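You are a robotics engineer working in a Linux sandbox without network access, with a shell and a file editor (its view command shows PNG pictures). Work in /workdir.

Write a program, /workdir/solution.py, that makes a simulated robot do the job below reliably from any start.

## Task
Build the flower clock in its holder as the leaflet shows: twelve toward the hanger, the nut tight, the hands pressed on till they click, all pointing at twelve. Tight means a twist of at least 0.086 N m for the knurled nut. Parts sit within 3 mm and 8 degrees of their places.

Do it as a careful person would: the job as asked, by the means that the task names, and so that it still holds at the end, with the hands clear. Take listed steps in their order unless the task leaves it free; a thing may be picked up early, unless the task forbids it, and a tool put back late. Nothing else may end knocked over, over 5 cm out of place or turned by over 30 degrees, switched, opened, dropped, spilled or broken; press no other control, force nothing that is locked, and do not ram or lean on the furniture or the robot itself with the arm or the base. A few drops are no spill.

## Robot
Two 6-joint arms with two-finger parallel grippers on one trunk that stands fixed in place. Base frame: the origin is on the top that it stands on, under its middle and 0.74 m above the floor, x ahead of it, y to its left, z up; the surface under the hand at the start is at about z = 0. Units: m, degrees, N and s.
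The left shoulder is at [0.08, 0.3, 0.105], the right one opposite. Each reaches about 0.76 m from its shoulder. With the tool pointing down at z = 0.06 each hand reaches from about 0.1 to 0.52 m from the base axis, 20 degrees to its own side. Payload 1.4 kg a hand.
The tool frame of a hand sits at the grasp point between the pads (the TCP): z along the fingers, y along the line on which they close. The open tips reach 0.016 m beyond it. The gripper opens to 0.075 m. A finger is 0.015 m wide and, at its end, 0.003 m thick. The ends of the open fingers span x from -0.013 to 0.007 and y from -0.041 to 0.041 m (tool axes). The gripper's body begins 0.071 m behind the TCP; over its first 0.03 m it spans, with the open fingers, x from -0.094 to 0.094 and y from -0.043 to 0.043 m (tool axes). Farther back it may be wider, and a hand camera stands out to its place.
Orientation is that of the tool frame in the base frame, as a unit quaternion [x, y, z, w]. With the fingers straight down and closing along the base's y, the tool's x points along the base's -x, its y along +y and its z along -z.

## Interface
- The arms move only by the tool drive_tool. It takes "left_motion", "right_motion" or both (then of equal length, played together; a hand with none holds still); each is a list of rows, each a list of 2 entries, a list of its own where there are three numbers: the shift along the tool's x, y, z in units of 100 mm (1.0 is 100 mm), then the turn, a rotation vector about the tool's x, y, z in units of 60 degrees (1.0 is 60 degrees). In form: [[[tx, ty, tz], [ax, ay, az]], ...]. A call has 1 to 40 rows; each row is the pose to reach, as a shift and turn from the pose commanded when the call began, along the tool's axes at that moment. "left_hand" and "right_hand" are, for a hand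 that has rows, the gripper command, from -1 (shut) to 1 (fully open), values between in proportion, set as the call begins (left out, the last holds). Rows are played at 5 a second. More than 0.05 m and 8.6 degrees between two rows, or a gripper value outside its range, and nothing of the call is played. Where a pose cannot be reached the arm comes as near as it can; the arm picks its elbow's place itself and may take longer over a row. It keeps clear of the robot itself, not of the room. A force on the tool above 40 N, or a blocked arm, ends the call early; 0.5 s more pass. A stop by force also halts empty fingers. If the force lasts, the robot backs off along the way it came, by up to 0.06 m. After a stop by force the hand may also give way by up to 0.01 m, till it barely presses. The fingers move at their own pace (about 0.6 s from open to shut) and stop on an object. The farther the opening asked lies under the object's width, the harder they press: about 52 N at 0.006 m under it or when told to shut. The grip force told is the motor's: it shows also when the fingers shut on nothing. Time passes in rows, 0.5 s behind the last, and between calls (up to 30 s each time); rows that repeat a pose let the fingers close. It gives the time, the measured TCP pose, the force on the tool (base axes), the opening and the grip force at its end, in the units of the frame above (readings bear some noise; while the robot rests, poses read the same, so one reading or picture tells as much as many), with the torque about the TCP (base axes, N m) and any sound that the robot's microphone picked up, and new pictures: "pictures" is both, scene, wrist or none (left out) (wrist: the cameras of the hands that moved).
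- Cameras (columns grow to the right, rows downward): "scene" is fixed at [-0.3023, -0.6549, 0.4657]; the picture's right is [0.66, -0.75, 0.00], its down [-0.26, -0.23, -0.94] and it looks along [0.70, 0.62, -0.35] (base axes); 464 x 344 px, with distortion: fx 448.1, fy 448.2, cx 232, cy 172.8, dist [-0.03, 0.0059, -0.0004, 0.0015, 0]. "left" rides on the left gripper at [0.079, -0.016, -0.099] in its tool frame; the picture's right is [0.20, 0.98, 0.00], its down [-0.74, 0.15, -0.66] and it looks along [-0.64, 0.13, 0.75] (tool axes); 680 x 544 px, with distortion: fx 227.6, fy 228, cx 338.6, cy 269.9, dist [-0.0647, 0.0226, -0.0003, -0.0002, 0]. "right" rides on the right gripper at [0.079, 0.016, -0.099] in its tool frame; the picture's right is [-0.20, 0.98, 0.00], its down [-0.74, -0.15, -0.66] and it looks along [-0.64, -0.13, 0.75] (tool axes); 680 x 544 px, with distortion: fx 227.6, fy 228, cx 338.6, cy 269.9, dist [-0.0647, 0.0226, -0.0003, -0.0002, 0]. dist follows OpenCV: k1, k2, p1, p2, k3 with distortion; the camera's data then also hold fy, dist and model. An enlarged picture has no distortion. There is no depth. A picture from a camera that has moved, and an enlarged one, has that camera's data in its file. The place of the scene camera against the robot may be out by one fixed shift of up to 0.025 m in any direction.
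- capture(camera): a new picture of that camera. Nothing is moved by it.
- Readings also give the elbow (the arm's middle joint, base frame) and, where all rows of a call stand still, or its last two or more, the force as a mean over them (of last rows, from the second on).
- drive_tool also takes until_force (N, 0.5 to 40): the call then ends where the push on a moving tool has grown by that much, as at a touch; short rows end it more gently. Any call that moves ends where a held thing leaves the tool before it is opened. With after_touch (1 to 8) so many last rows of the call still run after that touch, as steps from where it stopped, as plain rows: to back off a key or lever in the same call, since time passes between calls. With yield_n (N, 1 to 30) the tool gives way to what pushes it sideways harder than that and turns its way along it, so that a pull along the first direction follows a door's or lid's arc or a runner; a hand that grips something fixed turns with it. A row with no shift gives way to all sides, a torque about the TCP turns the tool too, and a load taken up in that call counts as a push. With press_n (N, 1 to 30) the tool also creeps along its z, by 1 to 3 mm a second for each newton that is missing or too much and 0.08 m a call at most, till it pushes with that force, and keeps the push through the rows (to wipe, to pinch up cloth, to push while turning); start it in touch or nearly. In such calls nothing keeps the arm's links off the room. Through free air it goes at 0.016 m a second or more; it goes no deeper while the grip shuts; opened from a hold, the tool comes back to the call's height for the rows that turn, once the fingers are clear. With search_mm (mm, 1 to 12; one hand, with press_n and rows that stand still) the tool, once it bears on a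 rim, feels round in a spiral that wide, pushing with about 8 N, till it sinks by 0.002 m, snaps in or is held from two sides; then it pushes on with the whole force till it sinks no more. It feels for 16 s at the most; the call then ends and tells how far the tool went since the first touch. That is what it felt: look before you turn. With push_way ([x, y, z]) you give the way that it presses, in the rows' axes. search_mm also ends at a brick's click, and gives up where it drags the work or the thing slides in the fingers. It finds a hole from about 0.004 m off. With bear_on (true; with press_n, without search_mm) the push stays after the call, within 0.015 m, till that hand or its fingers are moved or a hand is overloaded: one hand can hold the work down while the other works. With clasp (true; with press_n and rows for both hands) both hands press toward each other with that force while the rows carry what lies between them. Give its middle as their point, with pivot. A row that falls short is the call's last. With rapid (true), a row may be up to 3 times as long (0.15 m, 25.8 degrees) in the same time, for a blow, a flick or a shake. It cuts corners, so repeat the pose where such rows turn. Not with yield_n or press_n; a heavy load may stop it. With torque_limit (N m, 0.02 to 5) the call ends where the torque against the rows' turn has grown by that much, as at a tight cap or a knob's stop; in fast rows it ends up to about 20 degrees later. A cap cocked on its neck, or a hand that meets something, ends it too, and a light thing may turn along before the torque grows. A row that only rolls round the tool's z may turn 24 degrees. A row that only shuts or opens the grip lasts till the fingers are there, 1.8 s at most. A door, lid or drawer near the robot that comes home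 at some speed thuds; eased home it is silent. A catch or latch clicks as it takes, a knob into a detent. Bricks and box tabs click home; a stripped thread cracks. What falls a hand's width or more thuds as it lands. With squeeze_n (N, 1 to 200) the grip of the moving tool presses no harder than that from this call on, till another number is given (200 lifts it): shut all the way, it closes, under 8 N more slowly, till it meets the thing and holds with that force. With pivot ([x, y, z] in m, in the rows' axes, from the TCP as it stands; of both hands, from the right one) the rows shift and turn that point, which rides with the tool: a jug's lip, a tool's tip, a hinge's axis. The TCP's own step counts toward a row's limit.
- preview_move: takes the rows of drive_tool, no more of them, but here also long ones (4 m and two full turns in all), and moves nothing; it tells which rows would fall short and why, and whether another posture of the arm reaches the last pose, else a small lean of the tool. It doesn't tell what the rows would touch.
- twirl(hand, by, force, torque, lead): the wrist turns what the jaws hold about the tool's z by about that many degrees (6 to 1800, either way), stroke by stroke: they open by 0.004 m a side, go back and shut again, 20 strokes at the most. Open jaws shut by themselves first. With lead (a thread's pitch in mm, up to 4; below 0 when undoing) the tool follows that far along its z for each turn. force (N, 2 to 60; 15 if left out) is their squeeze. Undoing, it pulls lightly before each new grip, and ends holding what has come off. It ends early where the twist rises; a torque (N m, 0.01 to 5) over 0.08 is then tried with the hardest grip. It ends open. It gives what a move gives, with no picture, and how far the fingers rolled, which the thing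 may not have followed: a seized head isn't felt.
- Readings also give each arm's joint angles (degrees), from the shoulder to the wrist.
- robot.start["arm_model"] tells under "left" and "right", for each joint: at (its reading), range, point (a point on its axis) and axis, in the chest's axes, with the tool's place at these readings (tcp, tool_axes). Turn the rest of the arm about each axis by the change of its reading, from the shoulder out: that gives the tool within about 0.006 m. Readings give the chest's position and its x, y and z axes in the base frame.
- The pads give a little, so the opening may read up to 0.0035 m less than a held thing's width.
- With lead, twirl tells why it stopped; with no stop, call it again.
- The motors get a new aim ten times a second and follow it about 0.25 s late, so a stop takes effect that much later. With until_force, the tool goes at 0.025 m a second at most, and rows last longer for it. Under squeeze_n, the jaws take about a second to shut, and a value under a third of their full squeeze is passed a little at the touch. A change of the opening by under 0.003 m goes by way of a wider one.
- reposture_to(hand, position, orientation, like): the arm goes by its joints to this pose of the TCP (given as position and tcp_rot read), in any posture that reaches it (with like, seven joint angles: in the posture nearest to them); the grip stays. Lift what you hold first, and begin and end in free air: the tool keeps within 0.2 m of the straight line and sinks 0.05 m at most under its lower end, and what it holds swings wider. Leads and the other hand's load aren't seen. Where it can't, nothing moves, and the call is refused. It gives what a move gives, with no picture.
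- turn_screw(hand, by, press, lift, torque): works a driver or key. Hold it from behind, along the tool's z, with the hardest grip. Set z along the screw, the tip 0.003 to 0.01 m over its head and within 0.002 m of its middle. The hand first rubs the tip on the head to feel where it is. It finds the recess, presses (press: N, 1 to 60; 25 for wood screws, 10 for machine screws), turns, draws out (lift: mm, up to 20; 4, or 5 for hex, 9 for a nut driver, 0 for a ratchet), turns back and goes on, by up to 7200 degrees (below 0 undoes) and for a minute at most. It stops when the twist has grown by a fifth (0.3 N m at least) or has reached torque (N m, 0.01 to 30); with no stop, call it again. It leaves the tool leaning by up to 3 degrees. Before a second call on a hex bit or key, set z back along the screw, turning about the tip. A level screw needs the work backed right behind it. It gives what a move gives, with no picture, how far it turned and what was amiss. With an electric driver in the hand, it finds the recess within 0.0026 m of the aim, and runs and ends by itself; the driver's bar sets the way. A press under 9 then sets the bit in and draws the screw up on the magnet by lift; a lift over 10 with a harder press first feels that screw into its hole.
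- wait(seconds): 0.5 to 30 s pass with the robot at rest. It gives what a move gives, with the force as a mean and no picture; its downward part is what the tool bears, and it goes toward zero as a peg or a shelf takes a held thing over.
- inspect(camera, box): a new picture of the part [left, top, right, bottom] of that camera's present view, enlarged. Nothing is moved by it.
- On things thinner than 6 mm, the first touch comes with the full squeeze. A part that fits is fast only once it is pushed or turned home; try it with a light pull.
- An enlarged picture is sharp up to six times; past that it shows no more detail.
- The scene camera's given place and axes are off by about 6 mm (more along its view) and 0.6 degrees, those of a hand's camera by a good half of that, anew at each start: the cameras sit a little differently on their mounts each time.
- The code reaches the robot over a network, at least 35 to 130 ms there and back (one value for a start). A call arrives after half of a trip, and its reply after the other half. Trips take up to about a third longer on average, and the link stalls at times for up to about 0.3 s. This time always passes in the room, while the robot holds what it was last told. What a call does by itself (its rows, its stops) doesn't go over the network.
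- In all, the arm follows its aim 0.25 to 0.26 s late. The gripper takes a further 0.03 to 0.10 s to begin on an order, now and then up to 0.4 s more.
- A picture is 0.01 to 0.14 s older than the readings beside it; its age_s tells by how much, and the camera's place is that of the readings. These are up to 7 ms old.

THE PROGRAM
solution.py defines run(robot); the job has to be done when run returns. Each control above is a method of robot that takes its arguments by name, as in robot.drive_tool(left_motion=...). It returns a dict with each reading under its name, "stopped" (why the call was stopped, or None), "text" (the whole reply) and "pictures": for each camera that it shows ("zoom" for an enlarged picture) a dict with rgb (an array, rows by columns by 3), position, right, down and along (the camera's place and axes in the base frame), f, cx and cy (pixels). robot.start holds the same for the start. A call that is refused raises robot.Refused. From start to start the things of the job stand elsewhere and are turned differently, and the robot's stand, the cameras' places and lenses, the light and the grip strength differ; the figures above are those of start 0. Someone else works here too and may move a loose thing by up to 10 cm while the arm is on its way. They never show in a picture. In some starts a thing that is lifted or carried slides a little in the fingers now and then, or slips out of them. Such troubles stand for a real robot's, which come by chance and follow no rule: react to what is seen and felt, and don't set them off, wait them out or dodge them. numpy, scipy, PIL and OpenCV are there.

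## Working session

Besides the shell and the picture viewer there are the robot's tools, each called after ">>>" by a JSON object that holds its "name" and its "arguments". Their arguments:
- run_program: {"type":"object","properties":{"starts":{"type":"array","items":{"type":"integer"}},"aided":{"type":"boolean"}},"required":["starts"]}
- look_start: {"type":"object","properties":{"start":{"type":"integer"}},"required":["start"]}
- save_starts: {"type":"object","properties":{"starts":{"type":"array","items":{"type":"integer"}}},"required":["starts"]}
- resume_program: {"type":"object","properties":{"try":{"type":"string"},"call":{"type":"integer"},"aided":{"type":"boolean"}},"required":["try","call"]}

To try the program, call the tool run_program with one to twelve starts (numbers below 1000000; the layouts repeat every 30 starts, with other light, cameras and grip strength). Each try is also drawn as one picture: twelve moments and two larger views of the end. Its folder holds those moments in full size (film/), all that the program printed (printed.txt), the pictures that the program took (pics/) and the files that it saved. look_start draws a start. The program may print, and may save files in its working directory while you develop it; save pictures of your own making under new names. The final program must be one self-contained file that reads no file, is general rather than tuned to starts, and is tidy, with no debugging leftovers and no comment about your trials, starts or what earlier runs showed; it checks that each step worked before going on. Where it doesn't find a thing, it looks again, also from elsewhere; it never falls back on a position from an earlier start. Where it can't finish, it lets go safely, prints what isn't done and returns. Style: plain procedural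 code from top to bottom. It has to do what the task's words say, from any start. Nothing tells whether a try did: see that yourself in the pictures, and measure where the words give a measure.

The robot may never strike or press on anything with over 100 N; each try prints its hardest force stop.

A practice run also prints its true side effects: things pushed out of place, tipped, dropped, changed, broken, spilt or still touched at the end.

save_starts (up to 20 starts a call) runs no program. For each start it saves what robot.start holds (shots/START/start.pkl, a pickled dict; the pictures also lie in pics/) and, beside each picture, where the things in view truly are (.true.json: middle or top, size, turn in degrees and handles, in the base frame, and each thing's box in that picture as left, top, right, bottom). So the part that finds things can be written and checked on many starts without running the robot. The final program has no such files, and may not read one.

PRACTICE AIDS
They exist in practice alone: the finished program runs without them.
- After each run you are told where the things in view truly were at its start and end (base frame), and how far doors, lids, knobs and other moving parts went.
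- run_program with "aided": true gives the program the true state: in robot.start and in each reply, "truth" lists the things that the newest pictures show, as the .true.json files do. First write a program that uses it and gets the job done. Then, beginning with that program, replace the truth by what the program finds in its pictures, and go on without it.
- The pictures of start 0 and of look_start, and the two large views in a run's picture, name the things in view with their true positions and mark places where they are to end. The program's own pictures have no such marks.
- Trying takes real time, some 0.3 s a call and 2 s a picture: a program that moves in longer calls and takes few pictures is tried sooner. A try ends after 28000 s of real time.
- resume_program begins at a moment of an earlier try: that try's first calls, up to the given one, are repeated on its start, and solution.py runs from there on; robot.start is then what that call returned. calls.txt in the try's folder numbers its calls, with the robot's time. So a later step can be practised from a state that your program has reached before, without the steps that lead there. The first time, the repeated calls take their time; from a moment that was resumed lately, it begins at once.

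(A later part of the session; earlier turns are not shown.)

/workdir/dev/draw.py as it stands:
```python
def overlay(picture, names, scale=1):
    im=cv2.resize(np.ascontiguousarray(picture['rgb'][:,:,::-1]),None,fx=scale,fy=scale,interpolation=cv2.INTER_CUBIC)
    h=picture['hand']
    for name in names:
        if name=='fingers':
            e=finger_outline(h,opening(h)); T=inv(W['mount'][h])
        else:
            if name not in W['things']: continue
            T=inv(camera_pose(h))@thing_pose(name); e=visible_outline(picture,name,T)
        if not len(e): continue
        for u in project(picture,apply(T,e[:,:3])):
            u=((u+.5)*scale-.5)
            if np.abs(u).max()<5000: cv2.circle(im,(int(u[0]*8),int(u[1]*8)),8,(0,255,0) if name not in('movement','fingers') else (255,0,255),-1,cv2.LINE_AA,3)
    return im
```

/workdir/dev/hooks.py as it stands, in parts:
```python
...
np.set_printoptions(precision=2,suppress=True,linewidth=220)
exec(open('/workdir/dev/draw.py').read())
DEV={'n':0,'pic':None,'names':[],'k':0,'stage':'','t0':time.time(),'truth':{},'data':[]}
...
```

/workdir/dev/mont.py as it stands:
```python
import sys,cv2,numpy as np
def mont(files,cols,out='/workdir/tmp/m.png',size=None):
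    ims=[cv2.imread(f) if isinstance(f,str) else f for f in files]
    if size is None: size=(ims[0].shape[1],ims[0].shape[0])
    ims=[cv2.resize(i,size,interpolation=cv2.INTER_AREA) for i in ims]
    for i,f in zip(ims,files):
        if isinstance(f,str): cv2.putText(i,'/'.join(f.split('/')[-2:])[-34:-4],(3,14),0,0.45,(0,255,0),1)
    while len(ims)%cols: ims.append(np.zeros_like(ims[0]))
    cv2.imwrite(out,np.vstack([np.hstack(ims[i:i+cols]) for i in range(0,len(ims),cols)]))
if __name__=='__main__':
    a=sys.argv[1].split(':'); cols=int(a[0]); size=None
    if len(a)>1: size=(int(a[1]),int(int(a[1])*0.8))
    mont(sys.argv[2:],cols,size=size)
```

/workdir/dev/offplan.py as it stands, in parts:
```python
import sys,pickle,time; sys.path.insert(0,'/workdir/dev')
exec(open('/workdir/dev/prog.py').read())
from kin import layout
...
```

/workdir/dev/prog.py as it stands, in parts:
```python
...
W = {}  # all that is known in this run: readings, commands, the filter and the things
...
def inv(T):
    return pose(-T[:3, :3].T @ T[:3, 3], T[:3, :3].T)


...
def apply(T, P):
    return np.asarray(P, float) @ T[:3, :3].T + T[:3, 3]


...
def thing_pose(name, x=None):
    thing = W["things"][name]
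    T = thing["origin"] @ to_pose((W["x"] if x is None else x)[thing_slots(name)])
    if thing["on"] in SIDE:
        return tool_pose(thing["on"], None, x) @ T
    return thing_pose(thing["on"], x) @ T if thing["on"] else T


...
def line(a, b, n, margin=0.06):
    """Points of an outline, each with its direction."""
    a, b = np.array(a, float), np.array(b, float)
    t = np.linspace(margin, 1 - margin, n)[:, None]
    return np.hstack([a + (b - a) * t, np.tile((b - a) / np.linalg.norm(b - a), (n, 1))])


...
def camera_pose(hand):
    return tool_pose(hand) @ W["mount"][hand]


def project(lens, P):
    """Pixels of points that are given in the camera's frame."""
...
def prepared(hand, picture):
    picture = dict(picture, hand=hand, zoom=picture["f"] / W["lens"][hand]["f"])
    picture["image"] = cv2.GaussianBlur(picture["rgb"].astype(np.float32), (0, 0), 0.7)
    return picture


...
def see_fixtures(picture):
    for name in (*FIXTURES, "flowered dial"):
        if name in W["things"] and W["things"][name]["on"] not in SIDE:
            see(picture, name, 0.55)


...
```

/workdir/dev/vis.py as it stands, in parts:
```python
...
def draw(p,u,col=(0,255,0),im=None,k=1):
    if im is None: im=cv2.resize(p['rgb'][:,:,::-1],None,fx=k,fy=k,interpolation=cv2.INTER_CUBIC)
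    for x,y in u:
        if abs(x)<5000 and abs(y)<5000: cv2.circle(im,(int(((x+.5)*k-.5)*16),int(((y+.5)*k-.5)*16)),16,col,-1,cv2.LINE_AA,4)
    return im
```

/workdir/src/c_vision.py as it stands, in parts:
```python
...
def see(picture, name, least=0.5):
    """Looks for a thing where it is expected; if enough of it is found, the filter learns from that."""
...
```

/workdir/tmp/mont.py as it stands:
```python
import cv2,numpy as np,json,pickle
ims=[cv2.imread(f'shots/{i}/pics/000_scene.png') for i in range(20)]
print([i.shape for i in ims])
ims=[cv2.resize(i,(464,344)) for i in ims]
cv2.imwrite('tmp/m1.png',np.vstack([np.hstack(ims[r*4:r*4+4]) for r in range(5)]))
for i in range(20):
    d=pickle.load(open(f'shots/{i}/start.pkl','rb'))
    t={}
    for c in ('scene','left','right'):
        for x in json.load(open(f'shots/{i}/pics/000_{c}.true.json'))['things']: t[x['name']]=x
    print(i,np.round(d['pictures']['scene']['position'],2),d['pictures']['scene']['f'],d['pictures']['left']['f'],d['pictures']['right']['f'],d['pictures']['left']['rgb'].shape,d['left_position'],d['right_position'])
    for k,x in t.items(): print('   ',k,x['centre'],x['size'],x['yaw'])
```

```bash
cd /workdir; grep -v "  pic" runs/009_start0/printed.txt | cut -c1-190 | head -75; du -sh runs/009_start0; df -h /workdir | tail -1
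```

```text
[2 t3] travel left (2 calls) ->   
[3 t3] find_fixture dial board (0 calls) -> True  
[3 t3] find_fixture holder (0 calls) -> True  
[3 t3] find_spacer (0 calls) -> False  
[5 t8] travel right (2 calls) ->   
[6 t8] find_fixture hands board (0 calls) -> True  
[6 t8] find_spacer (0 calls) -> True  
[7 t12] travel left (1 calls) ->   
[9 t16] travel right (1 calls) ->   
[10 t16] === CHECKPOINT survey call 10 real 33s
[10 t16] choose_top_grip steel hanger (0 calls) -> (np.float64(1.1492379347621247), 'left', 0, 10)  
[11 t21] travel right (1 calls) ->   
[12 t25] travel left (1 calls) ->   
[14 t25] study left steel hanger (2 calls) -> True  
[15 t28] move left (1 calls) ->  miss[-0.49 -0.17  0.32] rot[ 0.09  0.02 -0.04] 
[17 t28] study left steel hanger (2 calls) -> True  
[18 t30] move left (1 calls) ->  miss[1.1  0.09 0.84] rot[ 0.1  -0.21  0.09] 
[19 t30] study left steel hanger (1 calls) -> True  
[24 t35] trim left (5 calls) -> True miss[-0.03  0.12  0.18] 
[26 t39] set_opening left (1 calls) ->   
[28 t39] study left steel hanger (2 calls) -> True  
[29 t42] move left (1 calls) ->  miss[-2.06 -0.37 -1.1 ] rot[ 0.05  0.59 -0.12] hang xyz[-84.1  382.77  38.8 ] yaw14.0 tilt0.2 inhand[ 3.66  0.37 15.82] w28.9
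[30 t42] study left steel hanger (1 calls) -> True  hang xyz[-84.1  382.64  39.02] yaw14.1 tilt0.6 inhand[ 3.68  0.38 15.74] w28.9
[31 t48] travel left (1 calls) ->   hang xyz[ -2.95  -0.7  106.91] yaw-0.3 tilt0.3 inhand[ 3.68  0.38 15.74] w28.9
[33 t48] study_shaft left steel hanger (2 calls) -> True  hang xyz[ -3.3   -1.26 104.89] yaw-0.3 tilt1.3 inhand[ 3.67  0.4  15.74] w28.9
[34 t51] move left (1 calls) ->  miss[-0.37  0.34 -5.82] rot[-0.73  0.36  0.05] hang xyz[-0.47  0.55 90.7 ] yaw0.1 tilt0.8 inhand[ 3.67  0.4  15.74] w28.9
[36 t51] study_shaft left steel hanger (2 calls) -> True  hang xyz[-0.72  0.26 89.56] yaw0.0 tilt1.1 inhand[ 3.71  0.39 15.68] w28.9
[47 t63] trim left (11 calls) -> True miss[ 0.05 -0.05 -0.67] hang xyz[ 0.05 -0.05 95.83] yaw-0.1 tilt0.7 inhand[ 3.71  0.39 15.68] w28.9
[48 t65] move left (1 calls) ->  miss[-0.08 -0.48 -2.32] rot[-0.24  0.28 -0.03] hang xyz[-0.16 -0.41 80.18] yaw0.1 tilt0.4 inhand[ 3.71  0.39 15.68] w28.9
[50 t65] study_shaft left steel hanger (2 calls) -> True  hang xyz[-0.19 -0.5  80.07] yaw0.1 tilt0.5 inhand[ 3.76  0.38 15.61] w28.9
[64 t80] trim left (14 calls) -> False miss[-0.06 -0.4  -0.92] hang xyz[-0.06 -0.4  81.58] yaw0.1 tilt0.4 inhand[ 3.76  0.38 15.61] w28.9
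[69 t84] sink left (5 calls) -> True dz-5.5 lag[-0.    0.79 -0.08  0.02  0.1   0.04] hang xyz[-1.93  0.41 71.46] yaw-0.0 tilt1.7 inhand[ 3.76  0.38 15.61] w28.9
[71 t84] study_shaft left steel hanger (2 calls) -> True  hang xyz[-0.73  0.61 72.06] yaw0.0 tilt1.7 inhand[ 3.79  0.38 15.57] w28.9
[72 t87] move left (1 calls) ->  miss[-0.16  1.05  0.7 ] rot[-0.34  0.34 -0.19] hang xyz[-0.25  1.13 60.71] yaw0.2 tilt0.5 inhand[ 3.79  0.38 15.57] w28.9
[74 t87] study_shaft left steel hanger (2 calls) -> True  hang xyz[-1.28  0.51 59.95] yaw0.2 tilt0.6 inhand[ 3.81  0.37 15.54] w28.9
[80 t93] sink left (6 calls) -> False dz0.9 lag[-0.01  1.68 -0.05  0.03 -0.   -0.01] hang xyz[-2.44  0.06 58.43] yaw0.1 tilt0.8 inhand[ 3.81  0.37 15.54] w28.9
[82 t93] study_shaft left steel hanger (2 calls) -> True  hang xyz[-2.46  0.35 58.63] yaw0.1 tilt0.8 inhand[ 3.84  0.37 15.49] w28.9
[84 t97] set_opening left (1 calls) ->   
[85 t99] move left (1 calls) ->  miss[-0.43  1.07  1.19] rot[ 0.02  0.11 -0.01] 
[87 t99] study left steel hanger (2 calls) -> True  
[87 t99] let_go left steel hanger (5 calls) -> True xyz[-0.35  0.48 56.74] yaw0.3 tilt1.0 
[87 t99] === CHECKPOINT hang call 87 real 202s
[87 t99] choose_top_grip rubber gasket (0 calls) -> (np.float64(1.1996900564399122), 'left', np.int64(0), 10)  
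[88 t106] travel left (1 calls) ->   
[90 t106] study left rubber gasket (2 calls) -> True  
[91 t109] move left (1 calls) ->  miss[-0.44  0.89  1.04] rot[ 0.13  0.23 -0.06] 
[93 t109] study left rubber gasket (2 calls) -> True  
[94 t112] move left (1 calls) ->  miss[-0.1   0.77  0.67] rot[-0.25 -0.23 -0.24] 
[95 t112] study left rubber gasket (1 calls) -> True  
[99 t116] trim left (4 calls) -> True miss[-0.   -0.2  -0.33] 
[101 t120] set_opening left (1 calls) ->   
[103 t120] study left rubber gasket (2 calls) -> True  
[104 t123] move left (1 calls) ->  miss[-1.97 -0.25 -3.32] rot[-0.08  0.7  -0.12] gask xyz[ 43.32 413.7   36.79] yaw13.7 tilt2.6 inhand[-0.91  0.71 16.3 ] w23.1
[105 t123] study left rubber gasket (1 calls) -> True  gask xyz[ 43.39 413.66  36.93] yaw13.8 tilt3.3 inhand[-1.    0.77 16.28] w23.1
[106 t128] travel left (1 calls) ->   gask xyz[ -2.62  -1.22 106.68] yaw-49.9 tilt0.2 inhand[-1.    0.77 16.28] w23.1
[108 t128] study_shaft left rubber gasket (2 calls) -> True  gask xyz[ -3.13  -1.34 107.21] yaw-49.9 tilt0.8 inhand[-1.04  0.75 16.29] w23.1
[109 t131] move left (1 calls) ->  miss[ 0.25  0.32 -3.44] rot[0.02 0.62 0.25] gask xyz[ 0.13  0.44 93.02] yaw-50.2 tilt0.6 inhand[-1.04  0.75 16.29] w23.1
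[111 t131] study_shaft left rubber gasket (2 calls) -> True  gask xyz[-0.51 -0.05 92.34] yaw-50.3 tilt0.7 inhand[-1.06  0.76 16.31] w23.1
[118 t139] trim left (7 calls) -> True miss[ 0.29  0.22 -0.54] gask xyz[ 0.29  0.22 95.96] yaw-50.3 tilt0.6 inhand[-1.06  0.76 16.31] w23.1
[119 t141] move left (1 calls) ->  miss[-0.44 -0.33 -2.98] rot[-0.02  0.31 -0.13] gask xyz[-0.49 -0.25 79.5 ] yaw-49.9 tilt0.3 inhand[-1.06  0.76 16.31] w23.1
[121 t141] study_shaft left rubber gasket (2 calls) -> True  gask xyz[-0.24 -0.16 79.16] yaw-49.9 tilt0.4 inhand[-1.06  0.75 16.33] w23.1
[125 t146] trim left (4 calls) -> True miss[ 0.07  0.16 -0.39] gask xyz[ 0.08  0.16 82.11] yaw-49.9 tilt0.4 inhand[-1.06  0.75 16.33] w23.1
[126 t147] sink left (1 calls) -> True dz0.4 lag[-0.04  0.79 -0.11  0.14  0.15  0.13] gask xyz[-0.41 -0.14 77.36] yaw-50.1 tilt0.6 inhand[-1.06  0.75 16.33] w23.1
[128 t147] study_shaft left rubber gasket (2 calls) -> True  gask xyz[ 0.15  0.25 77.91] yaw-50.0 tilt0.5 inhand[-1.07  0.75 16.33] w23.1
[129 t150] move left (1 calls) ->  miss[ 0.19 -0.03  0.08] rot[-0.01  0.06 -0.09] gask xyz[ 0.18 -0.02 61.08] yaw-49.9 tilt0.1 inhand[-1.07  0.75 16.33] w23.1
[131 t150] study_shaft left rubber gasket (2 calls) -> True  gask xyz[-0.13  0.23 60.41] yaw-49.9 tilt0.3 inhand[-1.08  0.75 16.36] w23.1
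[140 t159] sink left (9 calls) -> False dz0.6 lag[ 0.04  1.84 -0.03  0.03  0.01  0.04] gask xyz[-0.5   0.48 58.56] yaw-50.0 tilt0.8 inhand[-1.08  0.75 16.36] w23.1
[142 t159] study_shaft left rubber gasket (2 calls) -> True  gask xyz[-0.06  0.2  59.11] yaw-50.0 tilt0.5 inhand[-1.09  0.75 16.38] w23.1
[144 t162] set_opening left (1 calls) ->   
[145 t164] move left (1 calls) ->  miss[-1.07  0.98  0.67] rot[-0.04 -0.12  0.01] 
[147 t164] study left rubber gasket (2 calls) -> False  
[147 t164] let_go left rubber gasket (5 calls) -> False xyz[-0.09  0.35 56.64] yaw-49.8 tilt0.2 
[147 t164] === CHECKPOINT gask call 147 real 334s
[147 t164] choose_top_grip dial spacer (0 calls) -> (np.float64(1.1998152073130386), 'right', np.int64(0), 10)  
[148 t172] travel left (1 calls) ->   
133M	runs/009_start0
/dev/vda        252G  2.1G   80G   3% /
```

```bash
cd /workdir; cat > dev/offlib.py <<'E'
import sys,pickle,time,glob; sys.path.insert(0,'/workdir/dev')
exec(open('/workdir/dev/prog.py').read()); exec(open('/workdir/dev/draw.py').read())
from mont import mont
np.set_printoptions(precision=2,suppress=True,linewidth=200)
U=np.r_[[1000]*3,[57.296]*3]
def load(run,n):
    """state just before picture n was used"""
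    if W.get('_run')!=run:
        f=sorted(glob.glob(f'/workdir/runs/{run}/ck_*.pkl'))[0]; S,_=pickle.load(open(f,'rb')); W.clear(); W.update(S); W['_run']=run
    p=pickle.load(open(f'/workdir/runs/{run}/p{n:04d}.pkl','rb')); st=p['state']
    W['read']=st['read']; W['x']=st['x'].copy(); W['P']=st['P'].astype(float); W['things']={k:dict(v) for k,v in st['things'].items()}; W['mount']=dict(st['mount'])
    return prepared(p['hand'],p)
def rect(p,T,o,ex,ey,w,h,res,grid=1):
    a,b=np.meshgrid(np.arange(w[0],w[1],res),np.arange(h[1],h[0],-res))
    P=(np.array(o)+a[...,None]*np.array(ex)+b[...,None]*np.array(ey))/1000
    u=project(p,apply(inv(camera_pose(p['hand']))@T,P)).astype(np.float32); im=cv2.remap(p['rgb'],u[...,0],u[...,1],cv2.INTER_CUBIC)[:,:,::-1].copy()
    if grid:
        for v in np.arange(np.ceil(h[0]/grid)*grid,h[1],grid):
            y=int(round((h[1]-v)/res)); big=round(v/grid)%5==0; cv2.line(im,(0,y),(14 if big else 6,y),(0,255,0),1)
            if big: cv2.putText(im,f'{v:g}',(16,y+4),0,.4,(0,255,0),1)
        for v in np.arange(np.ceil(w[0]/grid)*grid,w[1],grid):
            x=int(round((v-w[0])/res)); big=round(v/grid)%5==0; H=im.shape[0]; cv2.line(im,(x,H),(x,H-(14 if big else 6)),(0,255,0),1)
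            if big: cv2.putText(im,f'{v:g}',(x-8,H-17),0,.4,(0,255,0),1)
    return im
E
grep "  pic" runs/009_start0/printed.txt | cut -c1-130 | head -32; rm -f tmp/m.png; python3 dev/mont.py 3:600 runs/009_start0/v00{13,28,36,82,87,86}.jpg runs/009_start0/v0{103,147,205}.jpg
```

```text
[3 t3]   pic 3 l x1.0 dB+0.96/3
[6 t8]   pic 6 r x1.0 H+0.70/8 M+0.77/1 hB+0.91/4
[9 t16]   pic 8 l x1.0 H+0.73/9 M+0.90/1 dB+0.83/3 hB+1.00/1 dial+0.92/1
[10 t16]   pic 10 r x1.0 H+0.81/26 M+0.65/5 dB+1.00/4 hB+1.00/5
[14 t25]   pic 13 l x1.0 dB+0.79/5 dial+0.83/24 hang+0.89/0
[14 t25]   pic 14 l x4.1 hang+0.64/3
[17 t28]   pic 16 l x1.0 dB+0.97/4 dial+0.85/8 hang+0.86/1
[17 t28]   pic 17 l x3.6 hang+0.58/7
[19 t30]   pic 19 l x3.6 hang+0.73/3
[28 t39]   pic 27 l x1.0 dB+0.92/7 dial+0.87/2 hang+0.79/0
[28 t39]   pic 28 l x3.6 hang+0.64/1
[30 t42]   pic 30 l x3.6 hang+0.74/0
[33 t48]   pic 32 l x1.0 H+0.95/4 M+0.94/1 dB+0.59/2 hB+0.97/2 dial+0.68/2
[33 t48]   pic 33 l x5.2 M+1.00/7 hang+0.72/0
[36 t51]   pic 35 l x1.0 H+0.94/8 M+0.58/1 dB-0.50/0 hB+0.68/0 dial+0.63/1
[36 t51]   pic 36 l x4.8 hang+0.78/0
[50 t65]   pic 49 l x1.0 H+0.95/2 M+0.70/0 dB+0.60/0 hB+0.75/0 dial+0.79/1
[50 t65]   pic 50 l x4.6 M+0.83/2 hang+0.66/0
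[71 t84]   pic 70 l x1.0 H+0.84/30 M-0.43/1 dB-0.50/3 hB-0.24/2 dial+0.70/2
[71 t84]   pic 71 l x4.4 M+0.80/7 hang+0.66/0
[74 t87]   pic 73 l x1.0 H+0.93/8 M+0.62/1 dB-0.47/1 hB+0.70/0 dial+0.71/2
[74 t87]   pic 74 l x4.2 M+0.96/15 hang+0.65/0
[82 t93]   pic 81 l x1.0 H-0.27/7 M-0.49/2 dB+0.67/3 dial+0.70/1
[82 t93]   pic 82 l x4.2 M+0.75/1 hang+0.67/0
[87 t99]   pic 86 l x1.0 H+0.97/2 M+0.70/1 dB+0.61/3 hB+0.93/4 dial+0.65/1 hang+0.85/1
[87 t99]   pic 87 l x4.3 M+1.00/1 hang+0.77/2
[90 t106]   pic 89 l x1.0 dB+1.00/3 dial+0.93/6 gask+0.80/1
[90 t106]   pic 90 l x5.8 gask+0.91/4
[93 t109]   pic 92 l x1.0 dB+1.00/10 dial+1.00/2 gask+0.82/0
[93 t109]   pic 93 l x5.2 gask+0.86/0
[95 t112]   pic 95 l x5.1 gask+0.95/5
[103 t120]   pic 102 l x1.0 dB+0.98/8 dial+1.00/0 gask+0.52/2
```

View /workdir/tmp/m.png

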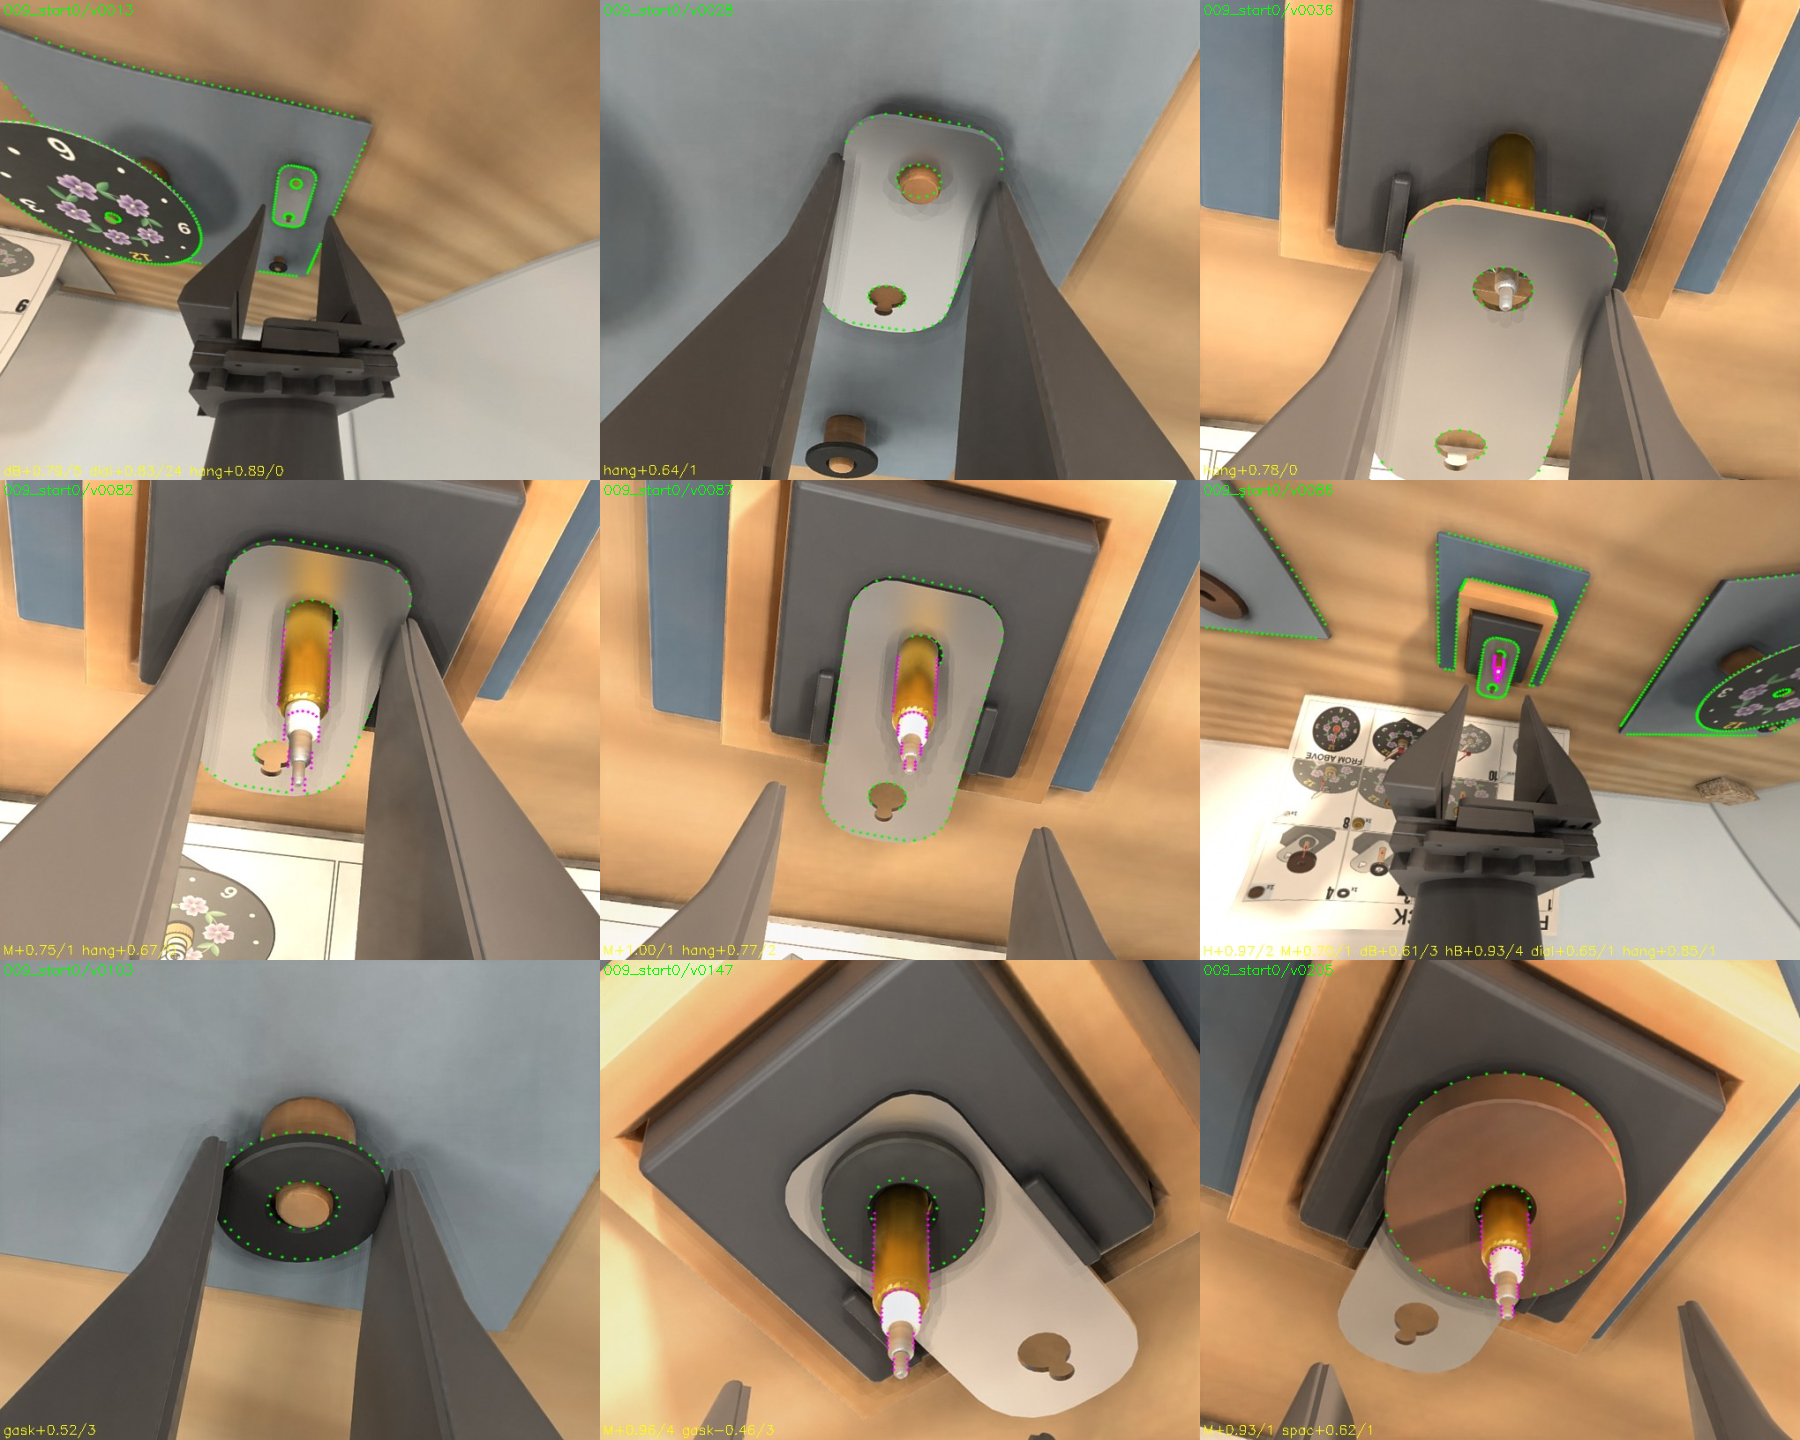

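```bash
cd /workdir; cat > tmp/t.py <<'E'
exec(open('/workdir/dev/offlib.py').read())
ims=[]
p=load('009_start0',92); see_fixtures(p); 
p=load('009_start0',89); see_fixtures(p)
ims.append(rect(p,thing_pose('flowered dial'),(0,0,1.2),(1,0,0),(0,1,0),(-66,66),(-66,66),0.15,2))
p=load('009_start0',87); see(p,'movement'); see(p,'steel hanger')
ims.append(rect(p,thing_pose('steel hanger'),(0,0,1),(1,0,0),(0,1,0),(-20,59.2),(-39.6,39.6),0.09,1))
mont(ims,2)
E
rm -f tmp/m.png; python3 tmp/t.py
```

```text
(no output)
```

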